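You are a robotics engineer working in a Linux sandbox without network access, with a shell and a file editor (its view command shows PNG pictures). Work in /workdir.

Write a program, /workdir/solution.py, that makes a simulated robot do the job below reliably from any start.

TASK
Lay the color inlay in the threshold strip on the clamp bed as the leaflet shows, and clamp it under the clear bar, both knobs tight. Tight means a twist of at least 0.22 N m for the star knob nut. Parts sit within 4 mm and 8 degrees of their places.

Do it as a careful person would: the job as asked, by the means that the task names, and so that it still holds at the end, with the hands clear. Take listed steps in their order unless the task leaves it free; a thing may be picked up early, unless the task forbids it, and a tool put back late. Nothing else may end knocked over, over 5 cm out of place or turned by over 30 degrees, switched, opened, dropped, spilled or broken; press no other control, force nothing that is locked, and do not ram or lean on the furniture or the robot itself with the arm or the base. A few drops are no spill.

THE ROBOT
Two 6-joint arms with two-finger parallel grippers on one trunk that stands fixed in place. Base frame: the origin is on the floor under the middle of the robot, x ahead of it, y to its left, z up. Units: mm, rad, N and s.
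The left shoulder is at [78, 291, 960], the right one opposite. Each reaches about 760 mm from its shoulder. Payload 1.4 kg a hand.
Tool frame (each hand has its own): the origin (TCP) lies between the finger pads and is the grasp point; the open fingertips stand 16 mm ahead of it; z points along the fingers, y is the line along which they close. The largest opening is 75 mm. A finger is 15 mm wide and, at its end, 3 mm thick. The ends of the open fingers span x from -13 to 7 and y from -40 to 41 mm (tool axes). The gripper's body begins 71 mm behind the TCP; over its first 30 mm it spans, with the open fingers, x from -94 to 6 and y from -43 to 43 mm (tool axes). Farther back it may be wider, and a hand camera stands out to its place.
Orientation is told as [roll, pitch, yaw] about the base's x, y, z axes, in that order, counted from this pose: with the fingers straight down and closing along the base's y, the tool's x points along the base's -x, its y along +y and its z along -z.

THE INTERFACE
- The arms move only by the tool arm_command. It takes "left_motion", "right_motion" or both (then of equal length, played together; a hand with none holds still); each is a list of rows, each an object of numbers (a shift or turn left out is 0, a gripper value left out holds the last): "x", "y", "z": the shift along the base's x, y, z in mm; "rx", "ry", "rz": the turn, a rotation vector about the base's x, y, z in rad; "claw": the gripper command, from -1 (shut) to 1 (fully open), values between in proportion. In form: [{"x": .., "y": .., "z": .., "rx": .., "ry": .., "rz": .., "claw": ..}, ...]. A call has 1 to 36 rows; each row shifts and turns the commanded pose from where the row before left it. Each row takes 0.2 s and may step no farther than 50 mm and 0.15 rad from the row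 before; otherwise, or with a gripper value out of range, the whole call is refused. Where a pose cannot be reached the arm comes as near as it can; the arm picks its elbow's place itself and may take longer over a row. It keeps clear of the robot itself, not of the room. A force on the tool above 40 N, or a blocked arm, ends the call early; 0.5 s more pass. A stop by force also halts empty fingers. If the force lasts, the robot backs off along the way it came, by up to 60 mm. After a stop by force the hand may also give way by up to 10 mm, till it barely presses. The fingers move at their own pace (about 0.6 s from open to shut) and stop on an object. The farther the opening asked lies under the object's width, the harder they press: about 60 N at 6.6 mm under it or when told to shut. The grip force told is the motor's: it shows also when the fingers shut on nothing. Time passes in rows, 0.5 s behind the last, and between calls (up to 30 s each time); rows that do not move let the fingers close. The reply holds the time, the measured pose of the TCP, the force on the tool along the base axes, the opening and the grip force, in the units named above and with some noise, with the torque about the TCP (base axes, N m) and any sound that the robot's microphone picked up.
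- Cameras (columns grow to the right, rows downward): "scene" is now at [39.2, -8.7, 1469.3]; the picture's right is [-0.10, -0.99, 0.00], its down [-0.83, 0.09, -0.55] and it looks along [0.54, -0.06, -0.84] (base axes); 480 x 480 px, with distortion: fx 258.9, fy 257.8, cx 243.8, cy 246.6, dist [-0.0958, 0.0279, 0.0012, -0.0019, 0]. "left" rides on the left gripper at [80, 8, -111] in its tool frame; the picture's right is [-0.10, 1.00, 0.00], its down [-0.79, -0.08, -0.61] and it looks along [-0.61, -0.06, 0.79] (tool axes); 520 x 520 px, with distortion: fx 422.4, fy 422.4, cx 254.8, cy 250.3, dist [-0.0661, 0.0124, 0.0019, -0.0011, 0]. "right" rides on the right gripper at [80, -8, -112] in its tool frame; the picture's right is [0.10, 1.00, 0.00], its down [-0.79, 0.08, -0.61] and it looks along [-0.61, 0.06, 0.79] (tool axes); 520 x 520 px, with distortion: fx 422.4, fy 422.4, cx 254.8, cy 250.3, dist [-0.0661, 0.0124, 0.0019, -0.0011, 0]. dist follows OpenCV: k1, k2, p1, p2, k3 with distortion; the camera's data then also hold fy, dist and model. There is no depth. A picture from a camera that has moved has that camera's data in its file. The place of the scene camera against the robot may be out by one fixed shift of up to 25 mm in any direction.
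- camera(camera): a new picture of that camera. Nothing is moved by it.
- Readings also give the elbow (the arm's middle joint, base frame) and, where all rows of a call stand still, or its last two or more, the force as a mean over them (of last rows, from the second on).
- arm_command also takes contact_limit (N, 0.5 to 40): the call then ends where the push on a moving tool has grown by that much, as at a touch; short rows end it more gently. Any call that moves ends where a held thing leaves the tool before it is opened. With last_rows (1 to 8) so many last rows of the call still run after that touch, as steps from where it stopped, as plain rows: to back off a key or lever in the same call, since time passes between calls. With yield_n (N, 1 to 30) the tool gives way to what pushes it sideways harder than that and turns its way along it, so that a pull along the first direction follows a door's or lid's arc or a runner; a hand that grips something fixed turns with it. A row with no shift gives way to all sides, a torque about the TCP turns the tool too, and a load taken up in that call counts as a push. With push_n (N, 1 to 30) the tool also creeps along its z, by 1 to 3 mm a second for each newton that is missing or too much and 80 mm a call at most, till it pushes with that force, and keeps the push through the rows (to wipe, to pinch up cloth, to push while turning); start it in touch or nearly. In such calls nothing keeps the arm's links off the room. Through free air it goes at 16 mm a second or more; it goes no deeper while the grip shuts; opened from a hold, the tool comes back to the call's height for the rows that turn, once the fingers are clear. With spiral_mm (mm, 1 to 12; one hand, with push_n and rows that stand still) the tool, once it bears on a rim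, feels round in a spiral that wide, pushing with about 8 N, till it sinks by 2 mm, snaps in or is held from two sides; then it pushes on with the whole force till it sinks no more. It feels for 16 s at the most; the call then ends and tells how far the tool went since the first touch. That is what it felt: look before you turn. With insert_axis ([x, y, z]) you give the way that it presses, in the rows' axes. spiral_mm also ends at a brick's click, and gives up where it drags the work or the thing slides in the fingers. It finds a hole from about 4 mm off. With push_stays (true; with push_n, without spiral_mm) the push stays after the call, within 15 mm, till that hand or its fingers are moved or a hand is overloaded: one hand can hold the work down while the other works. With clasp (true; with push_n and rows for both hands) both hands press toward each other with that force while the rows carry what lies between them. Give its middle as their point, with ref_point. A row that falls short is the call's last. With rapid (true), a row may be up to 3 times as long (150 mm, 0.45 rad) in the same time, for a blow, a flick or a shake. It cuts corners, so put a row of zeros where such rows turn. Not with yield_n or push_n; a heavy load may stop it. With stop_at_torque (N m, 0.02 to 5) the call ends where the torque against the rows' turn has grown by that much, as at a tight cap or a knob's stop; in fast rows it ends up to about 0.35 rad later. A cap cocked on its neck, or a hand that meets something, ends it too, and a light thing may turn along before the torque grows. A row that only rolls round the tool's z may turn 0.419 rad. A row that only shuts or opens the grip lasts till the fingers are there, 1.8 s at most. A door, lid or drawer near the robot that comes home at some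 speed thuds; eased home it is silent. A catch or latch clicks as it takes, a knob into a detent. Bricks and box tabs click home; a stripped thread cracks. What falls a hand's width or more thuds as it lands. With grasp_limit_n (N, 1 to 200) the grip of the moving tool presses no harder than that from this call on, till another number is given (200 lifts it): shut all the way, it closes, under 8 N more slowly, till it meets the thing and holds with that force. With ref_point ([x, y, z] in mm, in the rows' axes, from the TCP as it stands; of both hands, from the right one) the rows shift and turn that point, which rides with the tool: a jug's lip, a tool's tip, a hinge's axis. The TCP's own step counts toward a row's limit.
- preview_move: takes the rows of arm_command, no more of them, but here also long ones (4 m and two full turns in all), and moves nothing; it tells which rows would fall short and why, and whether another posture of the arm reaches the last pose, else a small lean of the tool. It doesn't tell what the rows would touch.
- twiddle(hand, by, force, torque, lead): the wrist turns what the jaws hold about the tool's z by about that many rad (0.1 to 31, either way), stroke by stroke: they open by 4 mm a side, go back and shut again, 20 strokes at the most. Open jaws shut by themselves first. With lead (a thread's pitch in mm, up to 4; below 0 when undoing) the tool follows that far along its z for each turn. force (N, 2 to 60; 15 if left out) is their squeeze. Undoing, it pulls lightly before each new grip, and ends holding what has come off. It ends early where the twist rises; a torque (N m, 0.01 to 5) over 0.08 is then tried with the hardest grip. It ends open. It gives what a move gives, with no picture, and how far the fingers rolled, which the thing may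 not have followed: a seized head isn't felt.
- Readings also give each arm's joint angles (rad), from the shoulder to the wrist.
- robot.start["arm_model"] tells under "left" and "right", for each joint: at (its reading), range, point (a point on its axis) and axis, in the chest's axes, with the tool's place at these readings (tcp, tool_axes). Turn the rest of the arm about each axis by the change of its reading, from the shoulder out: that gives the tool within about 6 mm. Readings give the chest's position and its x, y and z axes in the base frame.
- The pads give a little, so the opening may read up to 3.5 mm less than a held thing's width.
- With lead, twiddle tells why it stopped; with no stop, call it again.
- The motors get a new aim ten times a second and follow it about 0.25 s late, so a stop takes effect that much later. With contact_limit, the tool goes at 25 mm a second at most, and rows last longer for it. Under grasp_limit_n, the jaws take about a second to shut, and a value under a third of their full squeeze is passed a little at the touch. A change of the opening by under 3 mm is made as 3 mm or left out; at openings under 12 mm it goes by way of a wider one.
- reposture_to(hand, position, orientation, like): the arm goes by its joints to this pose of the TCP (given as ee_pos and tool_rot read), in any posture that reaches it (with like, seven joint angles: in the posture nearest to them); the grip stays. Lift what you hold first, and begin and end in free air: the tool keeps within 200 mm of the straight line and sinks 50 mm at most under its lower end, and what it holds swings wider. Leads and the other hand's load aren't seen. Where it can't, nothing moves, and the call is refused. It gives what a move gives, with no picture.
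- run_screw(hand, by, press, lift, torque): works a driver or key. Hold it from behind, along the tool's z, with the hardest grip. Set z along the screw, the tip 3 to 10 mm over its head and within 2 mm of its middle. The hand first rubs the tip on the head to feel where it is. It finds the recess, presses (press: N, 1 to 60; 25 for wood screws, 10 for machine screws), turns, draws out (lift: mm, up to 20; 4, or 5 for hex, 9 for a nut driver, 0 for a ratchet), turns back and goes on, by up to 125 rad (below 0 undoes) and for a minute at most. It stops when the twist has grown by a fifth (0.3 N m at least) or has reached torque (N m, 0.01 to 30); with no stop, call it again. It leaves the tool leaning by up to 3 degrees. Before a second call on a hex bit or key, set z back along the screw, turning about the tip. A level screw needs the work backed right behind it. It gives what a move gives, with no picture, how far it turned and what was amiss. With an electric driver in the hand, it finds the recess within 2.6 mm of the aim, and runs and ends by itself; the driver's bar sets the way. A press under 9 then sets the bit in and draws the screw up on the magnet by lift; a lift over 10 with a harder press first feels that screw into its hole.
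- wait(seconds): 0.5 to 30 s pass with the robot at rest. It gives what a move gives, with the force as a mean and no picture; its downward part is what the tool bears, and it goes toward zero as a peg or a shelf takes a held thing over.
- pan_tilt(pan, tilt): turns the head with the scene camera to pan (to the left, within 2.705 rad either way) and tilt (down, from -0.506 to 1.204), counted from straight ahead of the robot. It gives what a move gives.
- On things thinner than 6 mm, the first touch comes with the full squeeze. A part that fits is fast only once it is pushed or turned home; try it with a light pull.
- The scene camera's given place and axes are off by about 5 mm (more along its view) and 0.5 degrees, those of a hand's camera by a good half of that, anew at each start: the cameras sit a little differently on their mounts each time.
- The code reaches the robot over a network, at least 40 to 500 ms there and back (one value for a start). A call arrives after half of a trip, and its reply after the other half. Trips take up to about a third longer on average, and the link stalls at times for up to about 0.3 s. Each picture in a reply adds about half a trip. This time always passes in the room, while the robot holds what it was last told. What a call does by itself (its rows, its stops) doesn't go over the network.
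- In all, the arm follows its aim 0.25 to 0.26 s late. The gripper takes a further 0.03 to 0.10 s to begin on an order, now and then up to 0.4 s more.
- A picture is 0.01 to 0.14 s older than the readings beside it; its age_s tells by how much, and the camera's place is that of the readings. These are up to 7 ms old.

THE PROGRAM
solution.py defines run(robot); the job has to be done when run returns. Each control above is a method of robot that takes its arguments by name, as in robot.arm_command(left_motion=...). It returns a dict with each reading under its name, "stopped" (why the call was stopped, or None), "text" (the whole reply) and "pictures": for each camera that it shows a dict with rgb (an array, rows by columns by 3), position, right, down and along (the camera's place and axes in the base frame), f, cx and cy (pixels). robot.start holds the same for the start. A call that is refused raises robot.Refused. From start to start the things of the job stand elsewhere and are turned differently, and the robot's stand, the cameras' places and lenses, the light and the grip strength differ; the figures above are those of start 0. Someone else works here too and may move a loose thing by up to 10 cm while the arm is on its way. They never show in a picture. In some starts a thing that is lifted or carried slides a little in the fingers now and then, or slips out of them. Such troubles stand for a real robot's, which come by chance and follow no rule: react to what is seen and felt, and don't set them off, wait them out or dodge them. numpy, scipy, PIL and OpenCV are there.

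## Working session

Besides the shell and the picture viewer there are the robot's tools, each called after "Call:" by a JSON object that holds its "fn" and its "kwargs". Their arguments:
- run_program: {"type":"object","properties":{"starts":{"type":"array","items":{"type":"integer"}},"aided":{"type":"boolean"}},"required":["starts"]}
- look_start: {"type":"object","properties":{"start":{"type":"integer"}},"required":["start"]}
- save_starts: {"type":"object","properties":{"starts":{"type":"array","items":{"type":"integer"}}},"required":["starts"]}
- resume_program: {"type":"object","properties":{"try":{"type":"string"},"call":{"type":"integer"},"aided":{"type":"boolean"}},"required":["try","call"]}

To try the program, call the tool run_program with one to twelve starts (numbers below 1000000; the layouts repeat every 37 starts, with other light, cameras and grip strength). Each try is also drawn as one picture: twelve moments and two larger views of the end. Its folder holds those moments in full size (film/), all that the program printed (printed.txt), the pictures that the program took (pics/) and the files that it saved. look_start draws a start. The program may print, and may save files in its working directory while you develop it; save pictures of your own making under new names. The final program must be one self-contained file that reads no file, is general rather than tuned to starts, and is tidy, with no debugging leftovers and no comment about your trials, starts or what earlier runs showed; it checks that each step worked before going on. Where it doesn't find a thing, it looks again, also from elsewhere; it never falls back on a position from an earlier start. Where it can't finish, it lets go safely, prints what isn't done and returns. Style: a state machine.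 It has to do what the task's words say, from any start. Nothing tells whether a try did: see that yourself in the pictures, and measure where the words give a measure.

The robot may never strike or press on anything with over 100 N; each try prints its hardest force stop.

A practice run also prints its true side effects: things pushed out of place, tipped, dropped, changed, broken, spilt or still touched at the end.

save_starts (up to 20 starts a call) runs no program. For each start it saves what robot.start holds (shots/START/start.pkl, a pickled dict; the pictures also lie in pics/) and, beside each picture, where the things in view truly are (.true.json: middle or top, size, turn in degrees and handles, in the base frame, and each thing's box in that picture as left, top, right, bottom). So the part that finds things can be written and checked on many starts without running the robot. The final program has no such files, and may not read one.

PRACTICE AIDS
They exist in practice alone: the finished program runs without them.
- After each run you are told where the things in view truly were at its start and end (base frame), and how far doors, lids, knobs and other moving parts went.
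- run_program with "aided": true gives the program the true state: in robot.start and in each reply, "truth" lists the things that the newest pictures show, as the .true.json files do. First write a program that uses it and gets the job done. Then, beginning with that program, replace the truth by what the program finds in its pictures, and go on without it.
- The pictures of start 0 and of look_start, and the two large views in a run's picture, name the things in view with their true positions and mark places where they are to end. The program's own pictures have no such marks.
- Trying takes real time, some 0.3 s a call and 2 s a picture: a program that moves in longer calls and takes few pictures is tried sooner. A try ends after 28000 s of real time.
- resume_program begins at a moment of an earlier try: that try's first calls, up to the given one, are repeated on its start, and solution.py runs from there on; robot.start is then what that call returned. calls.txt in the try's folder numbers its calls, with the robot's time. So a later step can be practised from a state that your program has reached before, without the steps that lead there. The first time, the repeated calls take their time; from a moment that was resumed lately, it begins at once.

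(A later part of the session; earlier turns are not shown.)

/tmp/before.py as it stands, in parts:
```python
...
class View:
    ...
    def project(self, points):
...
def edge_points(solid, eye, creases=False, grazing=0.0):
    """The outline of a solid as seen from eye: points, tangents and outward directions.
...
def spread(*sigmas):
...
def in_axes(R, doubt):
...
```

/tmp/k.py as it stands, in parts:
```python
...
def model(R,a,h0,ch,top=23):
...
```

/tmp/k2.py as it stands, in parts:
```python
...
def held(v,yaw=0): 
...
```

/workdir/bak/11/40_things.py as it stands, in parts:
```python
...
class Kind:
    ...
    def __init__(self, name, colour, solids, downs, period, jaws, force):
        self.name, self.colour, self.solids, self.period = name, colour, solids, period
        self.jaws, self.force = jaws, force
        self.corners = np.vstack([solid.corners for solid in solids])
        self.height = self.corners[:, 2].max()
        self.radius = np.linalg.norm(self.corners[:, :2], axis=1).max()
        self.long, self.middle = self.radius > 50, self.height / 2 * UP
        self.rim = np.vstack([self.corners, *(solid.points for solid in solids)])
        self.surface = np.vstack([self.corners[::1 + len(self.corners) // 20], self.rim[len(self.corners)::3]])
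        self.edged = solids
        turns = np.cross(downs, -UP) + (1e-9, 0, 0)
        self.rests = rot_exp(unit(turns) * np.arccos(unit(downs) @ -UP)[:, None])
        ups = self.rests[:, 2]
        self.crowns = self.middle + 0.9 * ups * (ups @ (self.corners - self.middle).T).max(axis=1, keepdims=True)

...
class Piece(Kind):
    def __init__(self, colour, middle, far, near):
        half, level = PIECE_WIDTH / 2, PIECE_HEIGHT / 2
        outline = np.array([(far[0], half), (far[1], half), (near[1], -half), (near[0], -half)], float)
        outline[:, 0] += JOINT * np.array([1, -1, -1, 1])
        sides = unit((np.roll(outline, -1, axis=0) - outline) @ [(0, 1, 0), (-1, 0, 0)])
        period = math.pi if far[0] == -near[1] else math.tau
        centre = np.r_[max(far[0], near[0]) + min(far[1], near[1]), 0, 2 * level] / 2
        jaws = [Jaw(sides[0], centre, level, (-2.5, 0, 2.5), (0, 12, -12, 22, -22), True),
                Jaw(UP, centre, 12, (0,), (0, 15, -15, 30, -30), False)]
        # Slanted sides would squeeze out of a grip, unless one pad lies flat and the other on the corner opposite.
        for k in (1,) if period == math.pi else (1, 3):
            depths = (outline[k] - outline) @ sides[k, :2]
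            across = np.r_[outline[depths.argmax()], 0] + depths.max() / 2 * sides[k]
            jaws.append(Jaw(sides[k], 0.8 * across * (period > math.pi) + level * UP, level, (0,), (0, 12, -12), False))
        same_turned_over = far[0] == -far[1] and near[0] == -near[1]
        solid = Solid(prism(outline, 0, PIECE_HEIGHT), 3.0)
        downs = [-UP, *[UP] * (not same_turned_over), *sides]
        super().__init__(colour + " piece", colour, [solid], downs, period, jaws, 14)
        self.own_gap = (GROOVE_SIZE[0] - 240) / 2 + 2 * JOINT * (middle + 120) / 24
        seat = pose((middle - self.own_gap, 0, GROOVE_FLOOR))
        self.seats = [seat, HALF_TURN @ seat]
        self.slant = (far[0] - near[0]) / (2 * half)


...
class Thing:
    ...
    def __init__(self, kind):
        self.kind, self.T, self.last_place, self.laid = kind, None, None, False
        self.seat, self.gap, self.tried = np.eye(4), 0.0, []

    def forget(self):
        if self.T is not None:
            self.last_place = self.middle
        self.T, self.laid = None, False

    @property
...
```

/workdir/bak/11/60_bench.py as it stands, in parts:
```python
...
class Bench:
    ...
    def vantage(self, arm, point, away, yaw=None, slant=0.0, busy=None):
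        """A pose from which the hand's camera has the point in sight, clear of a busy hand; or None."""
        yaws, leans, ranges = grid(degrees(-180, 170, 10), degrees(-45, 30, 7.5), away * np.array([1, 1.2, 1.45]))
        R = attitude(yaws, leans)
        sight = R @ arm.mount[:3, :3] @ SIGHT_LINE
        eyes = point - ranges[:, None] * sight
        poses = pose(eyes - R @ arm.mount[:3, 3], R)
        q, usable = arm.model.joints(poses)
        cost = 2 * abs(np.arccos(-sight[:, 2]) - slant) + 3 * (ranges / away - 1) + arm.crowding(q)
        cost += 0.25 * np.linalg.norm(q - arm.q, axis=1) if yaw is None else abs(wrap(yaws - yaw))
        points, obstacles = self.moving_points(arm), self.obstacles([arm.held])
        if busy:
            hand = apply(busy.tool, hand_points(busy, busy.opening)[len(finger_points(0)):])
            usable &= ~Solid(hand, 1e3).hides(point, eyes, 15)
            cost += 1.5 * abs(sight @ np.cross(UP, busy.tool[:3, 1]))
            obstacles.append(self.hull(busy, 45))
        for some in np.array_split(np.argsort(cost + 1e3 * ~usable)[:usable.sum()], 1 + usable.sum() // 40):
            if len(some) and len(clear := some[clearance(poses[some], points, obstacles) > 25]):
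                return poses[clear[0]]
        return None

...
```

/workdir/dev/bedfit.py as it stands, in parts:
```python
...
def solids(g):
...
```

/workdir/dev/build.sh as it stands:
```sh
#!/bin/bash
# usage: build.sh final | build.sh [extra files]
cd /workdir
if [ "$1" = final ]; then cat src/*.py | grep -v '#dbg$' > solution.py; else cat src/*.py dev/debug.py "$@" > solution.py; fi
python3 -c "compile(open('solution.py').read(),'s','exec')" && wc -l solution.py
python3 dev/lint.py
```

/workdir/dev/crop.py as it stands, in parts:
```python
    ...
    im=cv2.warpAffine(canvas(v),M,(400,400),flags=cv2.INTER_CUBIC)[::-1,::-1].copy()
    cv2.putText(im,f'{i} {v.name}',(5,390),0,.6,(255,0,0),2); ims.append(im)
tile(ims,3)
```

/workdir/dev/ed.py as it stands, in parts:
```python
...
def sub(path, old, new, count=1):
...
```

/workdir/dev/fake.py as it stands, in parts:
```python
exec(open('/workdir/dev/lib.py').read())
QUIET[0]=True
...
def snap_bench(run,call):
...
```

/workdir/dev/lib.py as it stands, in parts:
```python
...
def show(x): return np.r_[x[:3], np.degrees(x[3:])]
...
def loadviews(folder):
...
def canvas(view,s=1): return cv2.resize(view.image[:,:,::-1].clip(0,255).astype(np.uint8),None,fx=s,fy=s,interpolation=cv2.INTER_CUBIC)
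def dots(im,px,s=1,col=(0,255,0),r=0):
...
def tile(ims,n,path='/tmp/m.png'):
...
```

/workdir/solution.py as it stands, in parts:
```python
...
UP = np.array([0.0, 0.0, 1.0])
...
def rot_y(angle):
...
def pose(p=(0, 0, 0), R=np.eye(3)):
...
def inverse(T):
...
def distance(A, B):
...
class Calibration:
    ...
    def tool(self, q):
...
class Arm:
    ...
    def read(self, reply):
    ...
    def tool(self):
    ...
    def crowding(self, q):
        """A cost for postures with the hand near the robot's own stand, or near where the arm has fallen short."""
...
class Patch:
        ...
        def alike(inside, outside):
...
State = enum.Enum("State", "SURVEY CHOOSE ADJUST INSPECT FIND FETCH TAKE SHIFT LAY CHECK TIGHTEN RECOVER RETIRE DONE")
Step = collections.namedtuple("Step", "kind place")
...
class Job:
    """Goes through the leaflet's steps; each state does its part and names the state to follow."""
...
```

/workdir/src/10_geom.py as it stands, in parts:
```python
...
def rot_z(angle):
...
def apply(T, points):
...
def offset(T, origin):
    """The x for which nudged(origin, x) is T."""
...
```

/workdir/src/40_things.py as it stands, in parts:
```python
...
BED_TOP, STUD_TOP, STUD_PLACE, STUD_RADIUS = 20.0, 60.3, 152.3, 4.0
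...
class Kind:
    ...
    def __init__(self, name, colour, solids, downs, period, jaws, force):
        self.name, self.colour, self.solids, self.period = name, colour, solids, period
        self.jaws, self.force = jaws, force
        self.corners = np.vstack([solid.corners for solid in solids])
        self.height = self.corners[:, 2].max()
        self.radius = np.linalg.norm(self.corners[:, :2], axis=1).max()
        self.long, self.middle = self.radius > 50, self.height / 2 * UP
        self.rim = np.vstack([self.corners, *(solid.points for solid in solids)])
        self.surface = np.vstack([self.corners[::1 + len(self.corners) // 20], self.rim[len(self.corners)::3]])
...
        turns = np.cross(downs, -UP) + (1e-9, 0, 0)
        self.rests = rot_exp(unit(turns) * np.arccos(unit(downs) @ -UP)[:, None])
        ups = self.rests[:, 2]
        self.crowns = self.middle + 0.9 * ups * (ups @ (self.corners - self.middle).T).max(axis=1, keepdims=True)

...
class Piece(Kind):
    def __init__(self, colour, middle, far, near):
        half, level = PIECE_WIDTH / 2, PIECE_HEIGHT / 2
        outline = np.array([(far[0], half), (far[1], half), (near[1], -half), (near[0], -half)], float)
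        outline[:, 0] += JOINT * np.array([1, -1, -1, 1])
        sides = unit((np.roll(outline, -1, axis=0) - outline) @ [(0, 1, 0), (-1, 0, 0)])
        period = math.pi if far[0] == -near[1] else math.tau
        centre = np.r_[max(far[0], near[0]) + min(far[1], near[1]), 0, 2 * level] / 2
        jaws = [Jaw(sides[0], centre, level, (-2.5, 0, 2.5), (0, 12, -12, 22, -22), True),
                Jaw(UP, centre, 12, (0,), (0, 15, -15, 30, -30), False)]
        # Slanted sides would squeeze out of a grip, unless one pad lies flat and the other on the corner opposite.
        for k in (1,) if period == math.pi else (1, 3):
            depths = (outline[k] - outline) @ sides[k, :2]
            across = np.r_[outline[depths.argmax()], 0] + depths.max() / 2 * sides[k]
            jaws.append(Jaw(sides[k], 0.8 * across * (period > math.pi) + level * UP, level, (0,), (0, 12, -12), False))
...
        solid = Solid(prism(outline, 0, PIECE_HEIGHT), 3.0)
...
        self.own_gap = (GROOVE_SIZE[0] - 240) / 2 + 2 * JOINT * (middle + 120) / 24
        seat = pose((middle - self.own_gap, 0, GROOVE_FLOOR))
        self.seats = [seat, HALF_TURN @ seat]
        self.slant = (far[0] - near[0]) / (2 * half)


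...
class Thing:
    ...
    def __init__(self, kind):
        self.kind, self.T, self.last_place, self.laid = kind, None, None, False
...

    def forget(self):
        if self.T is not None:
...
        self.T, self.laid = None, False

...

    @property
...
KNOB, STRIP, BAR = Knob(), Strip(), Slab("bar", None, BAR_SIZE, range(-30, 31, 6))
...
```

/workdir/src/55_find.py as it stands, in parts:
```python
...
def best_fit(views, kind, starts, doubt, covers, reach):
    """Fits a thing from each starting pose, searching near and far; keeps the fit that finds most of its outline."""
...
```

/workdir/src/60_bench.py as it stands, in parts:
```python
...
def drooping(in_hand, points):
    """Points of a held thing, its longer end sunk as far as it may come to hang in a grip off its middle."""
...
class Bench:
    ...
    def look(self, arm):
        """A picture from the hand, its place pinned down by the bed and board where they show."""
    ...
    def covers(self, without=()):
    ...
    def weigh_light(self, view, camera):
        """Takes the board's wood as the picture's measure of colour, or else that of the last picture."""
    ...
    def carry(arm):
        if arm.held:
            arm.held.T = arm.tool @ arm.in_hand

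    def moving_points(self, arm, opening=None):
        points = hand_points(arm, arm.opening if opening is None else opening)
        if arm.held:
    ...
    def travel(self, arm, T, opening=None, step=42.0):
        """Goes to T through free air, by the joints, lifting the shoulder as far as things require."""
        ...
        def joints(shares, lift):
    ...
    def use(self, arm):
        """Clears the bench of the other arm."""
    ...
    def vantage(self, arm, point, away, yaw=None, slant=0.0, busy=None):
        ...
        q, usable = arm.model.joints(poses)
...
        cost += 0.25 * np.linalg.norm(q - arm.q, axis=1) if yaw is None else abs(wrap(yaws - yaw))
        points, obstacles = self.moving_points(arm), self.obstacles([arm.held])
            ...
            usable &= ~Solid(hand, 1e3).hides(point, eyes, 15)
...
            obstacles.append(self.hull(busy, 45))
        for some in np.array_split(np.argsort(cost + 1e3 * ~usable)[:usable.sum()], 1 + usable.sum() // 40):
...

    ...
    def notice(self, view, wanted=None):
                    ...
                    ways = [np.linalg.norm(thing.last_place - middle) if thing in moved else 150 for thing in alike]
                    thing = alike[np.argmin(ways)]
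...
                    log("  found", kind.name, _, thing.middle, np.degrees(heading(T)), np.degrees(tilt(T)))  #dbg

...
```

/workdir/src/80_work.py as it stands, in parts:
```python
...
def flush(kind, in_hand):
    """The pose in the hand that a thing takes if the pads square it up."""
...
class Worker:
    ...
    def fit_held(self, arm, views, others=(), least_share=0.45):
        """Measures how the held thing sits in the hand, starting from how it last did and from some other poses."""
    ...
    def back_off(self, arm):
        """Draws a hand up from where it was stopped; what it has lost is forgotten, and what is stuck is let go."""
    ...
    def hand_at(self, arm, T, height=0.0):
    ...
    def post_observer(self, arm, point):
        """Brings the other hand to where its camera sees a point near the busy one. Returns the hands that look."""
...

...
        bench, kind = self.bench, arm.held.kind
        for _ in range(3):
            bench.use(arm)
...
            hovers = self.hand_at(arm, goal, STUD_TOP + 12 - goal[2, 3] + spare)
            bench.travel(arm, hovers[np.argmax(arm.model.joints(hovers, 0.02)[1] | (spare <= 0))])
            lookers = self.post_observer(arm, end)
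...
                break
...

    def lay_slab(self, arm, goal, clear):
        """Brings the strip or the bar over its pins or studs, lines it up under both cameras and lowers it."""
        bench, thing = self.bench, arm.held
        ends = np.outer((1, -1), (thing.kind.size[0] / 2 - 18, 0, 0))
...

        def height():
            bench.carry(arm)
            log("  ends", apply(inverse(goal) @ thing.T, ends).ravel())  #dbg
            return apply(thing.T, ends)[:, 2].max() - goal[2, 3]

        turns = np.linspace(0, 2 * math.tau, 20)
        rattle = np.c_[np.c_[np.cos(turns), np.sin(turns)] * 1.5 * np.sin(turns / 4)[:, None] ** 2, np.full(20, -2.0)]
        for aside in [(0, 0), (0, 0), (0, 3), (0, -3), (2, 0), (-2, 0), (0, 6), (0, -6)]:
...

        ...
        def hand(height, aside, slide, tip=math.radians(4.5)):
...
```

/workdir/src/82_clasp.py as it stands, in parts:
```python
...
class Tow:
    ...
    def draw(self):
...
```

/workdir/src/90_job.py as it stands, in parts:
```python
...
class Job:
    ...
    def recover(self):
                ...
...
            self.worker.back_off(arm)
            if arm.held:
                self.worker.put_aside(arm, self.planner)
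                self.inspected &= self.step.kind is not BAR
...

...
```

```bash
cd /workdir && diff -rq src bak/11; cat > /tmp/e.py <<'E'
exec(open('dev/ed.py').read())
sub('src/60_bench.py','''        cost = 2 * abs(np.arccos(-sight[:, 2]) - slant) + 3 * (ranges / away - 1) + arm.crowding(q)
''','''        slants = np.arccos(-sight[:, 2])
        cost = 2 * abs(slants - slant) + 3 * (ranges / away - 1) + arm.crowding(q)
''')
sub('src/60_bench.py','''            cost += 1.5 * abs(sight @ np.cross(UP, busy.tool[:3, 1]))
''','''            cost += 1.5 * abs(sight @ np.cross(UP, busy.tool[:3, 1])) + 12 * np.maximum(slants - 0.95, 0)
''')
sub('src/80_work.py','''    def lay_slab(self, arm, goal, clear):
        """Brings the strip or the bar over its pins or studs, lines it up under both cameras and lowers it."""
        bench, thing = self.bench, arm.held
        spare = -drooping(arm.in_hand, thing.kind.corners)[:, 2].min() * np.array([1, 0.5, 0])
        hovers = self.hand_at(arm, goal, STUD_TOP + 12 - goal[2, 3] + spare)
        bench.travel(arm, hovers[np.argmax(arm.model.joints(hovers, 0.02)[1] | (spare <= 0))])
        ends = np.outer((1, -1), (thing.kind.size[0] / 2 - 18, 0, 0))
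        lookers = self.post_observer(arm, np.array([0, arm.side * ends[0, 0], goal[2, 3] + clear + 15]))
        slid = [arm.in_hand @ pose((slide, 0, 0)) for slide in range(-72, 73, 8)]
        dipped = [arm.in_hand @ inverse(grip) @ pose(R=rot_y(dip)) @ grip for dip in np.radians((-9, -6, -3, 3, 6, 9))
                  for grip in [pose(-inverse(arm.in_hand)[:3, 3] * (1, 0, 0))]]
        self.fit_held(arm, [bench.look(looker) for looker in lookers], [*slid, *dipped, flush(thing.kind, arm.in_hand)])
''','''    def hover_slab(self, arm, goal, end):
        """Holds a long thing high over its goal, lined up anew if it has slid in the hand. Returns the hands that look."""
        bench, kind = self.bench, arm.held.kind
        for _ in range(3):
            bench.use(arm)
            before, grip = arm.in_hand, pose(inverse(arm.in_hand)[:3, 3] * (1, 0, 0))
            spare = -drooping(before, kind.corners)[:, 2].min() * np.array([1, 0.5, 0])
            hovers = self.hand_at(arm, goal, STUD_TOP + 12 - goal[2, 3] + spare)
            bench.travel(arm, hovers[np.argmax(arm.model.joints(hovers, 0.02)[1] | (spare <= 0))])
            lookers = self.post_observer(arm, end)
            slid = before @ pose(np.outer(range(-72, 73, 8), (1, 0, 0)))
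            dipped = before @ grip @ pose(R=rot_y(np.radians((-9, -6, -3, 3, 6, 9)))) @ inverse(grip)
            self.fit_held(arm, [bench.look(looker) for looker in lookers], [*slid, *dipped, flush(kind, before)])
            if distance(before, arm.in_hand)[0] < 16:
                break
        return lookers

    def lay_slab(self, arm, goal, clear):
        """Brings the strip or the bar over its pins or studs, lines it up under both cameras and lowers it."""
        bench, thing = self.bench, arm.held
        ends = np.outer((1, -1), (thing.kind.size[0] / 2 - 18, 0, 0))
        lookers = self.hover_slab(arm, goal, np.array([0, arm.side * ends[0, 0], goal[2, 3] + clear + 15]))
''')
sub('src/80_work.py','"""Holds a long thing high over its goal, lined up anew if it has slid in the hand. Returns the hands that look."""','"""Holds a long thing high over its goal, anew if it has slid in the hand. Returns the hands that look."""')
sub('src/90_job.py','''            self.worker.back_off(arm)
            if arm.held:
''','''            if arm.held:
                self.bench.use(arm)
            self.worker.back_off(arm)
            if arm.held:
''')
sub('src/40_things.py','''        self.edged = solids
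        turns =''','''        self.edged, self.reversible = solids, False
        turns =''')
sub('src/40_things.py','''        same_turned_over = far[0] == -far[1] and near[0] == -near[1]
''','''        reversible = far[0] == -far[1] and near[0] == -near[1]
''')
sub('src/40_things.py','''        downs = [-UP, *[UP] * (not same_turned_over), *sides]
        super().__init__(colour + " piece", colour, [solid], downs, period, jaws, 14)
''','''        super().__init__(colour + " piece", colour, [solid], [-UP, *[UP] * (not reversible), *sides], period, jaws, 14)
        self.reversible = reversible
''')
sub('src/40_things.py','''        self.seat, self.gap, self.tried = np.eye(4), 0.0, []

    def forget(self):
        if self.T is not None:
            self.last_place = self.middle
        self.T, self.laid = None, False
''','''        self.seat, self.gap, self.tried, self.last_turn = np.eye(4), 0.0, [], np.zeros((3, 3))

    def forget(self):
        if self.T is not None:
            self.last_place, self.last_turn = self.middle, self.T[:3, :3]
        self.T, self.laid = None, False

    def found_at(self, T):
        """Takes up a pose. A piece on its side, whose two faces look the same, keeps the top that it had."""
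        self.T, over = T, T @ pose(self.kind.height * UP, rot_y(math.pi))
        if self.kind.reversible and abs(T[2, 2]) < 0.5 and np.sum((over - T)[:3, :3] * self.last_turn) > 0:
            self.T = over
''')
sub('src/60_bench.py','''                    thing = alike[np.argmin(ways)]
                    thing.T = T
''','''                    thing = alike[np.argmin(ways)]
                    thing.found_at(T)
''')
E
python3 /tmp/e.py && dev/build.sh final && python3 dev/lint.py solution.py u | grep -v "unused def"; awk 'length>120{print NR": "$0}' solution.py; for s in 55 48 43; do echo == $s; grep -nB14 -E "SETBACK (the bar does not|the grip on the bar|something|the pink piece does)" runs/046_start$s/dbg.txt | grep -vE "     (move|press)" | cut -c1-150 | tail -24; done
```

```text
2851 solution.py
unused local outside in alike
== 55
223-look 45 left (0.97, 116) at [-0.5 84.2 53.5] moved [-0.2  0.2 -0.1  0.   0.  -0. ]
224-  inlay 0.79 97 [-0.3  0.3  0.2  0.   0.   0.1]
225-  set 0.36 [ 0.4 -0.2 -0. ]
227-STATE CHECK ('pink piece', 0) call 192 t=428 cpu=49 rss=226
228-look 46 left (0.93, 165) at [ 0.5 83.7 95.1] moved [ 0.4  0.  -0.1 -0.  -0.1 -0.1]
229-  inlay 0.9 217 [-0.5  0.4  0.3  0.   0.   0. ]
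230-  lies 0.88 30 ratio 1.25 slide 0.61
231-look 47 left (0.96, 192) at [ -2.   83.1 101. ] moved [-0.3 -0.2  0.1 -0.   0.  -0. ]
232-  inlay 0.93 331 [-0.6  0.1  0.1  0.  -0.1  0. ]
233-  lies 0.97 37 ratio 1.38 slide 0.52
234:SETBACK the pink piece does not lie in its place
--
809-  ends [ 155.9   -0.3   21.9 -144.1   -1.2   22.6]
811-look 121 left (1.0, 100) at [ 0.9 38.4 84.6] moved [ 0.2  0.1 -0.1 -0.  -0.1  0. ]
812-look 122 right (0.98, 138) at [ -23.9 -152.   163.9] moved [-0.2  0.8 -0.6 -0.   0.1  0.1]
813-  held 0.8 142 moved [ 0.1  0.   0.2 -0.2  0.1  0.1] opening 33.9
814-  over [ 0.5 -2.2 21.8  0.3  0.   0.1]
820-  ends [ 147.1   -0.3   21.3 -152.8   -2.5   16.6]
821:SETBACK the bar does not go down in its place
== 48
587-clasp inf
588-STATE TAKE ('bar', 0) call 447 t=1022 cpu=73 rss=226
589-plan bar left 3.01 y109 l24 r0 [ 95.8 111.1  24.1] 63.62
590-look 90 left (0.96, 79) at [ 97.9 110.1  71.5] moved [ 0.3 -0.3 -0.1 -0.  -0.   0. ]
591-  way 0 1.0 118 0.15 [ 96.5 109.1   0.2] 0.01
592-plan bar left 3.03 y109 l24 r0 [ 95.8 111.1  24.2] 63.62
598-  at grip [ 0.8  0.3  1.1 -0.  -0.3 -0. ]
599-  closed 0.0 [ 2.9 -0.7  7.3 -0.4 -1.  -0.1]
601:SETBACK the grip on the bar missed
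--
612-look 92 left (1.0, 68) at [96.7 97.4 74.7] moved [-0.  -0.  -0.2 -0.   0.  -0. ]
613-  way 0 1.0 116 0.13 [ 94.2 109.3   0.2] 0.02
614-plan bar left 3.44 y104 l30 r0 [92.5 91.3 25.7] 57.62
623-  at grip [ 1.5 -0.7  1.1 -0.1 -0.5  0.2]
624-  closed 0.0 [ 2.3 -0.   4.9 -0.4 -0.4  0.3]
626:SETBACK the grip on the bar missed
== 43
674-look 109 left (0.97, 98) at [  7.3  11.9 111.1] moved [ 0.1 -0.1 -0.2 -0.   0.   0. ]
675-  inlay 0.94 354 [-0.2  0.4  0.2  0.   0.  -0.1]
676-  lies 1.0 34 ratio 0.5 slide 2.15
677-STATE CHOOSE ('blue piece', 1) call 558 t=1157 cpu=94 rss=238
678-STATE ADJUST ('blue piece', 1) call 558 t=1157 cpu=94 rss=238
679-plan blue piece left 9.58 y90 l36 r0 [-0.2 -8.9 54.3] 41.6
680-look 110 left (0.98, 94) at [  7.   -4.2 104.7] moved [ 2.8  4.2 -0.8  0.1 -0.1  0.5]
681-plan blue piece left 9.35 y90 l36 r0 [-0.2 -8.9 54.3] 41.6
687:SETBACK something is in the way of the left hand
```

```bash
cd /workdir && awk '/STATE FETCH \(.bar/{p=1} /STATE FIND \(.knob/{p=0} p' runs/046_start55/dbg.txt | grep -vE "^     (move|press)|way [0-9]|STATE (CHOOSE|FIND)|lies|inlay" | cut -c1-130 | head -64; cat > /tmp/t.py <<'E'
exec(open('/workdir/dev/lib.py').read())
V=loadviews('runs/046_start55')
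ims=[]
for i in (104,105,106,107,108,110):
    v=V[i]; im=canvas(v)[::-1,::-1].copy(); cv2.putText(im,f'{i} {v.name}',(5,510),0,.6,(255,0,0),2); ims.append(im)
tile(ims,3)
E
python3 /tmp/t.py
```

```text
STATE FETCH ('bar', 0) call 513 t=1046 cpu=88 rss=232
clasp inf
STATE TAKE ('bar', 0) call 513 t=1046 cpu=92 rss=232
plan bar left 5.39 y100 l36 r-3 [156.6  35.3  21.2] 50.37
look 103 left (1.0, 53) at [153.8  31.7  70. ] moved [ 0.5 -0.  -0.3 -0.  -0.  -0. ]
plan bar left 5.64 y100 l36 r-3 [157.1  35.6  20.6] 50.37
  at grip [ 0.3 -1.   0.3 -0.2 -0.1 -0.1]
  closed 33.9 [ 0.2 -0.9 -0.1 -0.1  0.  -0.2]
look 104 left (1.0, 21) at [153.   36.6  43.5] moved [0. 0. 0. 0. 0. 0.]
  held 0.96 47 moved [ 1.9 -0.7 -1.6  0.2  0.2 -0.7] opening 33.9
  laying cost 1.56
STATE LAY ('bar', 0) call 523 t=1074 cpu=98 rss=232
look 105 left (1.0, 105) at [  2.2  42.6 121.1] moved [ 0.6  0.2 -0.3  0.  -0.1  0.1]
look 106 right (0.97, 150) at [ -23.7 -153.2  164.4] moved [ 0.1  0.1 -0.3  0.1  0.  -0. ]
  held 0.71 113 moved [ 1.4  0.1  0.3  0.3 -1.8 -1.3] opening 33.9
look 107 left (1.0, 98) at [-0.7 40.  84.2] moved [ 0.  -0.1 -0.6  0.  -0.1 -0. ]
look 108 right (0.97, 126) at [ -23.7 -153.   164.4] moved [ 0.   0.3 -0.3  0.   0.1 -0. ]
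  held 0.72 127 moved [-1.6  0.1  1.5 -0.   0.3 -0.4] opening 33.9
  over [-1.4 -0.4 21.5  0.2  0.4  0.4]
  ends [ 150.1   -1.1   21.7 -149.9   -3.4   21.7]
look 109 left (0.99, 101) at [ 1.9 40.4 87.3] moved [ 0.1 -0.2 -0.5 -0.  -0.1  0. ]
look 110 right (0.98, 145) at [ -23.8 -152.7  164.3] moved [-0.1  0.5 -0.4  0.   0.1  0. ]
  held 0.84 148 moved [-0.7 -1.   1.  -0.1 -0.  -0.1] opening 33.9
  over [ 2.2 -0.2 23.7 -0.1  0.   0.1]
  ends [ 150.3   -0.7   20.7 -149.7   -1.5   20.7]
look 111 left (1.0, 99) at [-1.9 43.2 87.8] moved [-0.2 -0.2 -0.3  0.  -0.1 -0. ]
look 112 right (0.98, 139) at [ -23.9 -152.5  164.1] moved [-0.1  0.6 -0.5  0.   0.1  0.1]
  held 0.73 128 moved [ 0.4  1.1 -0.9 -0.1  0.1 -0. ] opening 33.9
  over [-2.8  3.  25.  -0.   0.6 -0. ]
  ends [ 153.2   -0.6   21.6 -146.8   -1.5   21.3]
look 113 left (1.0, 102) at [ 1.1 40.2 87.6] moved [-0.   0.4 -0.4  0.  -0.1  0. ]
look 114 right (0.97, 141) at [ -24.  -152.4  164.2] moved [-0.2  0.7 -0.4  0.   0.1  0.1]
  held 0.8 141 moved [-0.6 -1.5  1.3 -0.1 -0.2 -0. ] opening 33.9
  over [ 2.  -0.4 23.3  0.2 -0.  -0. ]
  ends [ 147.5   -1.5   20.8 -152.5   -2.7   19.7]
look 115 left (1.0, 105) at [ 0.3 37.8 88.6] moved [-0.1 -0.8 -0.4 -0.  -0.  -0. ]
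look 116 right (0.97, 138) at [ -23.9 -152.3  164.1] moved [-0.1  0.8 -0.5  0.   0.1  0.1]
  held 0.85 152 moved [-1.  -1.   1.2  0.1 -0.1 -0.1] opening 33.9
  over [ 2.  -3.  23.   0.1 -0.1 -0.3]
  ends [ 150.5   -1.8   19.3 -149.5   -3.5   18.4]
look 117 left (1.0, 101) at [-3.8 41.7 90.3] moved [ 0.2  0.2 -0.  -0.  -0.1  0.1]
look 118 right (0.98, 145) at [ -23.8 -152.1  164. ] moved [-0.1  0.8 -0.6  0.   0.1  0.1]
  held 0.75 131 moved [ 1.7  2.5 -2.6 -0.1  0.2 -0. ] opening 33.9
  over [-4.4  1.3 27.8 -0.2  0.3  0.1]
  ends [ 150.4    1.3   21.8 -149.6    0.4   20.6]
look 119 left (1.0, 100) at [-0.1 43.6 87.7] moved [-0.1 -0.2  0.  -0.  -0.1 -0.1]
look 120 right (0.98, 149) at [ -23.9 -152.   163.9] moved [-0.1  0.8 -0.6  0.   0.1  0.1]
  held 0.79 136 moved [ 0.5  0.1 -0.1 -0.2  0.1  0.1] opening 33.9
  over [-0.8  3.  25.4 -0.1 -0.1 -0.4]
  ends [ 155.9   -0.3   21.9 -144.1   -1.2   22.6]
look 121 left (1.0, 100) at [ 0.9 38.4 84.6] moved [ 0.2  0.1 -0.1 -0.  -0.1  0. ]
look 122 right (0.98, 138) at [ -23.9 -152.   163.9] moved [-0.2  0.8 -0.6 -0.   0.1  0.1]
  held 0.8 142 moved [ 0.1  0.   0.2 -0.2  0.1  0.1] opening 33.9
  over [ 0.5 -2.2 21.8  0.3  0.   0.1]
  ends [ 147.1   -0.3   21.3 -152.8   -2.5   16.6]
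SETBACK the bar does not go down in its place
STATE RECOVER ('bar', 0) call 587 t=1168 cpu=103 rss=232
stage 0.47 y-90 l39 r-2 [-120.9   49.3   21.4] 0.0
look 123 left (0.99, 66) at [-124.9   41.4   38.8] moved [ 0.2  0.5  0.7  0.1  0.  -0. ]
look 124 left (0.97, 67) at [-116.4   46.    65.2] moved [ 0.3  0.   0.4  0.  -0.  -0.1]
STATE INSPECT ('bar', 0) call 602 t=1204 cpu=104 rss=232
look 125 left (0.97, 285) at [ -5.2  60.5 142.2] moved [ 0.  -0.4  0.1 -0.1 -0.1 -0. ]
look 126 left (0.96, 267) at [-18.  -58.2 140. ] moved [-0.3  0.1  0.2 -0.  -0.   0. ]
STATE FETCH ('bar', 0) call 607 t=1217 cpu=107 rss=232
```

View /tmp/m.png

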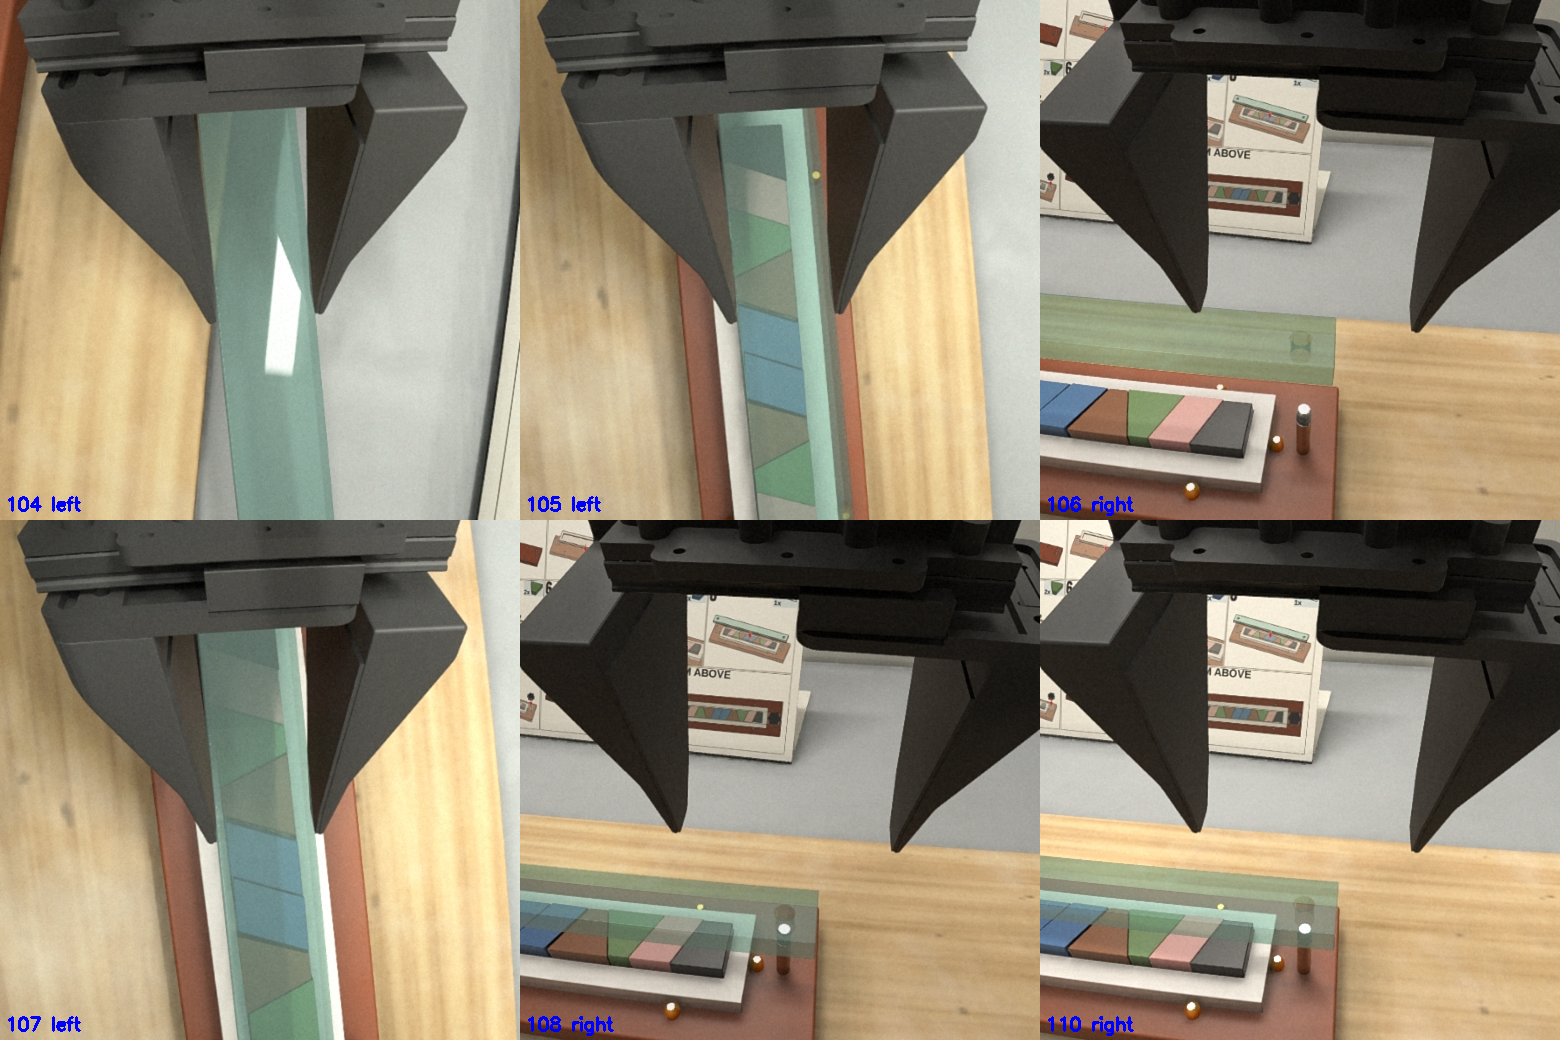

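```bash
cd /workdir && cat > /tmp/t.py <<'E'
exec(open('/workdir/dev/fake.py').read())
run='046_start55'; V=loadviews('runs/'+run)
for mode in ('plain','flush','first+flush'):
    b=snap_bench(run,523); arm=[a for a in b.arms if a.held][0]; thing=arm.held; first=H=arm.in_hand
    print(mode)
    for k in range(105,121,2):
        views=V[k:k+2]; tool=views[0].d['tool']; thing.T=tool@H
        for v in views: b.weigh_light(v,v.name)
        doubt=in_axes(tool[:3,:3],spread(2.5,1.5,2,.02/3,.01,.01))
        starts=[H]+[flush(BAR,H)]*(mode!='plain' or k==105)+[first]*(mode=='first+flush')
        fit=best_fit(views,BAR,tool@np.array(starts),doubt,b.covers([thing]),10); H=inverse(tool)@fit.T
        print('  ',k,round(fit.share,2),fit.count,show(offset(H,first)),'vs flush',show(offset(H,flush(BAR,H))),'ends',apply(fit.T,np.outer((1,-1),(152,0,0))).ravel())
        if k==107 and mode!='flush':
            ims=[]
            for v in views:
                im=canvas(v,2); draw(im,v,BAR.solids[0],fit.T,2,(0,0,255)); ims.append(cv2.dilate(255-im,np.ones((2,2)))[::-1,::-1]^255)
            tile(ims,2,f'/tmp/m_{mode[:2]}.png')
E
python3 /tmp/t.py
```

```text
plain
   105 0.71 112 [ 1.2  0.   0.7  0.   0.2 -0.2] vs flush [-0.  -0.7 -0.   0.5 -0.  -1. ] ends [   1.8  154.5  101.3    4.3 -149.5   98.2]
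   107 0.7 121 [ 0.1  0.   2.1 -0.1  0.1 -0.1] vs flush [-0.  -0.7 -0.   0.3 -0.  -1. ] ends [   1.5  151.2   58.9   -3.9 -152.7   66.1]
   109 0.7 123 [-0.2  0.2  2.2 -0.  -0.  -0.4] vs flush [-0.  -0.5 -0.   0.4 -0.  -1.2] ends [   4.2  151.6   61.2   -1.9 -152.2   70. ]
   111 0.71 120 [ 0.1  0.   2.2 -0.1 -0.1 -0.2] vs flush [-0.  -0.7 -0.   0.3 -0.  -1. ] ends [   1.   154.2   62.5   -6.2 -149.6   69.9]
   113 0.74 129 [ 0.1  0.1  2.3 -0.2 -0.2 -0.4] vs flush [-0.  -0.6 -0.   0.2 -0.  -1.2] ends [   3.8  151.1   62.2   -2.6 -152.8   69.4]
   115 0.7 123 [-0.2  0.2  2.1 -0.2 -0.3 -0.6] vs flush [-0.  -0.5 -0.   0.2 -0.  -1.4] ends [   3.4  148.9   63.2   -4.5 -154.9   70.8]
   117 0.71 121 [-0.   0.2  1.9 -0.3 -0.4 -0.7] vs flush [-0.  -0.6 -0.   0.1 -0.  -1.5] ends [  -1.8  152.8   65.2   -7.  -151.    72.9]
   119 0.72 123 [ 0.2  0.2  2.  -0.3 -0.5 -0.9] vs flush [-0.  -0.5 -0.   0.1 -0.  -1.7] ends [   2.3  154.6   63.4   -3.8 -149.3   69.2]
flush
   105 0.71 112 [ 1.2  0.   0.7  0.   0.2 -0.2] vs flush [-0.  -0.7 -0.   0.5 -0.  -1. ] ends [   1.8  154.5  101.3    4.3 -149.5   98.2]
   107 0.73 125 [ 0.1  0.   2.1 -0.2  0.3  0. ] vs flush [-0.  -0.7 -0.   0.2 -0.  -0.8] ends [   2.1  151.1   58.2   -4.5 -152.7   66.8]
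   109 0.7 123 [-0.8 -0.3  3.  -0.1  0.2 -0.6] vs flush [-0.  -1.  -0.   0.3 -0.  -1.4] ends [   4.5  151.5   59.7   -1.  -152.3   69.6]
   111 0.71 119 [-0.   0.   2.3 -0.2  0.3  0.1] vs flush [-0.  -0.7 -0.   0.2  0.  -0.7] ends [   1.8  154.1   61.1   -6.9 -149.6   70.8]
   113 0.74 128 [ 0.1  0.1  2.5 -0.2  0.1 -0.2] vs flush [-0.  -0.6 -0.   0.2 -0.  -1. ] ends [   4.3  151.    61.4   -3.2 -152.8   70. ]
   115 0.73 127 [-0.1  0.1  2.2 -0.2  0.3  0. ] vs flush [-0.  -0.6 -0.   0.2 -0.  -0.8] ends [   4.8  148.7   61.7   -5.8 -155.    72.1]
   117 0.77 129 [-0.1  0.1  2.  -0.2  0.2 -0. ] vs flush [-0.  -0.7 -0.   0.2 -0.  -0.8] ends [  -0.4  152.7   63.7   -8.1 -151.    74.1]
   119 0.74 125 [ 0.1  0.1  2.1 -0.2  0.3  0.1] vs flush [-0.  -0.7 -0.   0.2 -0.  -0.7] ends [   4.4  154.5   61.4   -5.6 -149.2   71.1]
first+flush
   105 0.71 112 [ 1.2  0.   0.7  0.   0.2 -0.2] vs flush [-0.  -0.7 -0.   0.5 -0.  -1. ] ends [   1.8  154.5  101.3    4.3 -149.5   98.2]
   107 0.73 125 [ 0.1  0.   2.1 -0.2  0.3  0. ] vs flush [-0.  -0.7 -0.   0.2 -0.  -0.8] ends [   2.1  151.1   58.2   -4.5 -152.7   66.8]
   109 0.7 123 [-0.8 -0.3  3.  -0.1  0.2 -0.6] vs flush [-0.  -1.  -0.   0.3 -0.  -1.4] ends [   4.5  151.5   59.7   -1.  -152.3   69.6]
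   111 0.73 123 [-0.3  0.   1.7 -0.1 -0.1 -0.1] vs flush [-0.  -0.7 -0.   0.3 -0.  -0.9] ends [   1.2  154.8   62.6   -6.3 -149.    70. ]
   113 0.74 128 [ 0.1  0.1  2.3 -0.1 -0.1 -0.3] vs flush [-0.  -0.6 -0.   0.3  0.  -1.1] ends [   3.9  151.1   62.2   -2.7 -152.8   69.5]
   115 0.74 128 [ 0.1  0.1  1.7 -0.1 -0.3 -0.3] vs flush [-0.  -0.6 -0.   0.3 -0.  -1.1] ends [   3.8  148.9   63.7   -4.9 -154.9   71.2]
   117 0.76 130 [-0.2  0.1  1.5 -0.1 -0.1 -0. ] vs flush [-0.  -0.7 -0.   0.3  0.  -0.8] ends [  -0.7  153.1   64.6   -7.8 -150.6   73.7]
   119 0.75 126 [ 0.2  0.1  2.  -0.2  0.1  0.1] vs flush [-0.  -0.6 -0.   0.2 -0.  -0.7] ends [   4.2  154.5   61.8   -5.4 -149.2   70.9]
```

```bash
cd /workdir && cat > /tmp/t.py <<'E'
exec(open('/workdir/dev/fake.py').read())
run='046_start55'; V=loadviews('runs/'+run)
b=snap_bench(run,523); arm=[a for a in b.arms if a.held][0]; thing=arm.held; H=arm.in_hand
print('in hand vs flush',show(offset(H,flush(BAR,H))))
grip=pose(inverse(H)[:3,3]*(1,0,0))
for k in (105,107,109):
    views=V[k:k+2]; tool=views[0].d['tool']; thing.T=tool@H
    for v in views: b.weigh_light(v,v.name)
    doubt=in_axes(tool[:3,:3],spread(2.5,1.5,2,.02/3,.01,.01)); cov=b.covers([thing]); res=[]
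    for dip,yaw in itertools.product((-3,-1.5,0,1.5,3),(-3,-2,-1,0,1,2,3)):
        T=tool@H@grip@pose(R=rot_y(np.radians(dip))@rot_z(np.radians(yaw)))@inverse(grip)
        f=best_fit(views,BAR,[T],doubt,cov,10); res.append((f.count*f.share,dip,yaw,f))
    res.sort(key=lambda r:-r[0])
    for w,dip,yaw,f in res[:4]: print(k,dip,yaw,round(f.share,2),f.count,'vs flush',show(offset(inverse(tool)@f.T,flush(BAR,inverse(tool)@f.T))),'ends',apply(f.T,np.outer((1,-1),(152,0,0))).ravel())
    if k==107:
        ims=[]
        for v in views:
            im=canvas(v,1.5); dots(im,v.project(apply(res[0][3].T,edge_points(BAR.solids[0],apply(inverse(res[0][3].T),v.T[:3,3]))[0])),1.5,(0,0,255),1); ims.append(im[::-1,::-1])
        tile(ims,2)
E
python3 /tmp/t.py
```

```text
in hand vs flush [-0.  -0.7 -0.   0.4 -0.  -0.8]
105 -3 2 0.79 130 vs flush [-0.  -0.5 -0.   1.8  0.  -3. ] ends [  -4.8  154.1  106.8   10.6 -149.    90.3]
105 -1.5 1 0.77 124 vs flush [-0.  -0.8 -0.   0.9 -0.  -2.2] ends [  -1.5  154.4  104.2    8.  -149.3   93.1]
105 -1.5 2 0.76 123 vs flush [-0.  -1.4 -0.   1.5  0.  -2.5] ends [  -2.4  154.3  104.3   10.1 -149.1   90.9]
105 -1.5 -1 0.75 117 vs flush [-0.  -0.6 -0.   0.1 -0.  -1.4] ends [   1.3  154.5  104.5    4.6 -149.4   96.2]
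107 -3 0 0.74 129 vs flush [-0.  -0.6 -0.   0.7 -0.  -2.1] ends [  -1.6  151.7   65.7   -1.1 -152.3   62.5]
107 0 2 0.72 128 vs flush [-0.  -0.7 -0.   1.3  0.  -1.7] ends [  -1.5  151.5   60.5   -0.9 -152.5   62.9]
107 0 -1 0.73 125 vs flush [-0.  -0.7 -0.   0.   0.  -1. ] ends [   2.   151.1   58.7   -4.5 -152.7   66.7]
107 -1.5 1 0.71 127 vs flush [-0.  -0.7 -0.   1.   0.  -1.9] ends [  -1.7  151.6   61.9   -0.7 -152.4   62.4]
109 -3 2 0.83 149 vs flush [-0.  -1.5 -0.   1.7 -0.  -2.4] ends [   0.4  151.8   67.2    4.  -152.1   63. ]
109 -1.5 0 0.83 146 vs flush [-0.  -1.4 -0.   0.7 -0.  -2.2] ends [   2.6  151.9   64.5    1.7 -152.1   66.1]
109 -1.5 1 0.82 145 vs flush [-0.  -1.6 -0.   1.  -0.  -2.1] ends [   2.4  151.8   64.2    2.3 -152.2   65.2]
109 -3 0 0.81 140 vs flush [-0.  -1.2 -0.   0.9  0.  -2.2] ends [   1.9  151.9   68.8    1.8 -152.1   65.7]
```

View /tmp/m.png

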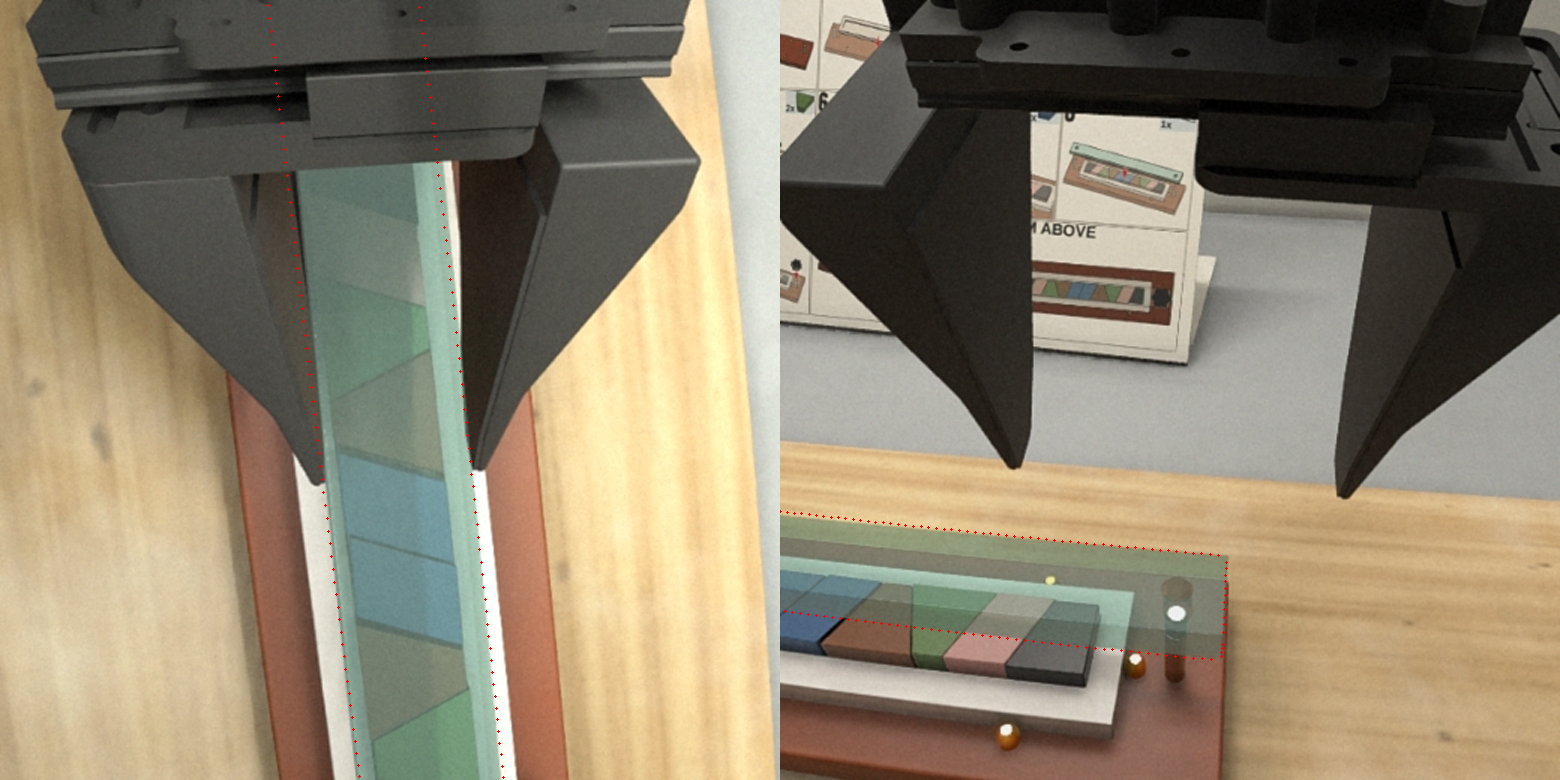

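```bash
cd /workdir && cat dev/snap.py && python3 dev/snap.py 046_start62 537 && dev/build.sh dev/_snap.py | head -1; tail -5 dev/_snap.py | cut -c1-150
```

```text
# usage: snap.py RUN CALL -> dev/_snap.py (SNAP blob + run that resumes the job); without CALL lists snapshots
import pickle,sys,zlib,base64
S=[]
with open('/workdir/runs/'+sys.argv[1]+'/snaps.pkl','rb') as f:
    while True:
        try: S.append(pickle.load(f))
        except EOFError: break
if len(sys.argv)<3: print([(n,d['state'],d['step']) for n,d in S])
else:
    s=[x for x in S if x[0]==int(sys.argv[2])][0]
    open('/workdir/dev/_snap.py','w').write('\nSNAP=%r\ndef run(robot):\n    job,state=restore(robot,SNAP); job.run(state)\n'%base64.b64encode(zlib.compress(pickle.dumps(s))))
2970 solution.py

SNAP=b'eJzsvHk4VX/bNm6MiGgQzZnJkCmS1oeQCoUoKjOFTJmTilQyNIkIGRKimQyl1mcnIUOKyJAxU+bMinprX9v3+R3Pe3ffPff9ff54j+O3/9jVau29197XfJ7ntfyZIhdK0NP9eujyMZyIEA1
def run(robot):
    job,state=restore(robot,SNAP); job.run(state)Exception ignored on flushing sys.stdout:
BrokenPipeError: [Errno 32] Broken pipe
```

```bash
cd /workdir && cat > dev/_stop.py <<'E'

_choose=Job.choose
Job.choose=lambda self: State.DONE if Step(BAR,0) in self.done else _choose(self)
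E
dev/build.sh dev/_snap.py dev/_stop.py > /dev/null; wc -l solution.py
```

```text
2973 solution.py
```

Call:
{"fn": "resume_program", "kwargs": {"try": "046_start62", "call": 537}}

```text
start 62: the program ran to its end; ended at 1379 s after 78 calls; force stops 0; side effects: none; picture: runs/047_start62/film.png
truly, at the start (base frame, mm): grooved threshold strip middle [275.0, -37.0, 758.0], turned 92.0 degrees; blue inlay piece middle [301.0, 189.0, 758.0], turned 160.0 degrees; blue inlay piece middle [362.0, -422.0, 758.0], turned -24.0 degrees; brown inlay piece middle [272.0, -457.0, 758.0], turned 160.0 degrees; brown inlay piece middle [415.0, -323.0, 758.0], turned -121.0 degrees; green inlay piece middle [548.0, -274.0, 758.0], turned -159.0 degrees; green inlay piece middle [364.0, 193.0, 758.0], turned 8.0 degrees; pink inlay piece middle [266.0, 285.0, 758.0], turned -118.0 degrees; pink inlay piece middle [436.0, 252.0, 758.0], turned 66.0 degrees; black inlay piece middle [530.0, -332.0, 758.0], turned 34.0 degrees; clear pressure bar middle [517.0, -70.0, 758.0], turned -90.0 degrees; star knob nut middle [362.0, 387.0, 751.0], turned -172.0 degrees; star knob nut middle [290.0, -518.0, 751.0], turned -77.0 degrees; inlay clamp bed middle [417.0, -70.0, 782.0], turned -90.0 degrees; inlay parts board middle [397.0, -70.0, 746.0], turned -90.0 degrees
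truly, at the end (base frame, mm): grooved threshold strip middle [416.0, -70.0, 778.0], turned 90.0 degrees; blue inlay piece middle [416.0, -58.0, 787.0], turned 89.0 degrees; blue inlay piece middle [417.0, -83.0, 787.0], turned 89.0 degrees; brown inlay piece middle [416.0, -108.0, 787.0], turned -90.0 degrees; brown inlay piece middle [416.0, -32.0, 787.0], turned 90.0 degrees; green inlay piece middle [417.0, -131.0, 787.0], turned -90.0 degrees; green inlay piece middle [416.0, -8.0, 787.0], turned 90.0 degrees; pink inlay piece middle [416.0, -155.0, 787.0], turned 90.0 degrees; pink inlay piece middle [416.0, 15.0, 787.0], turned -90.0 degrees; black inlay piece middle [417.0, 36.0, 787.0], turned 90.0 degrees; black inlay piece middle [416.0, -175.0, 787.0], turned -90.0 degrees; clear pressure bar middle [416.0, -70.0, 799.0], turned -90.0 degrees; star knob nut middle [362.0, 387.0, 751.0], turned -172.0 degrees; star knob nut middle [290.0, -518.0, 751.0], turned -77.0 degrees; inlay clamp bed middle [417.0, -70.0, 782.0], turned -90.0 degrees; inlay parts board middle [397.0, -70.0, 746.0], turned -90.0 degrees
Not done: laying a knob, laying a knob, tightening the knobs (the bar does not sit in the hand as it should).
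```

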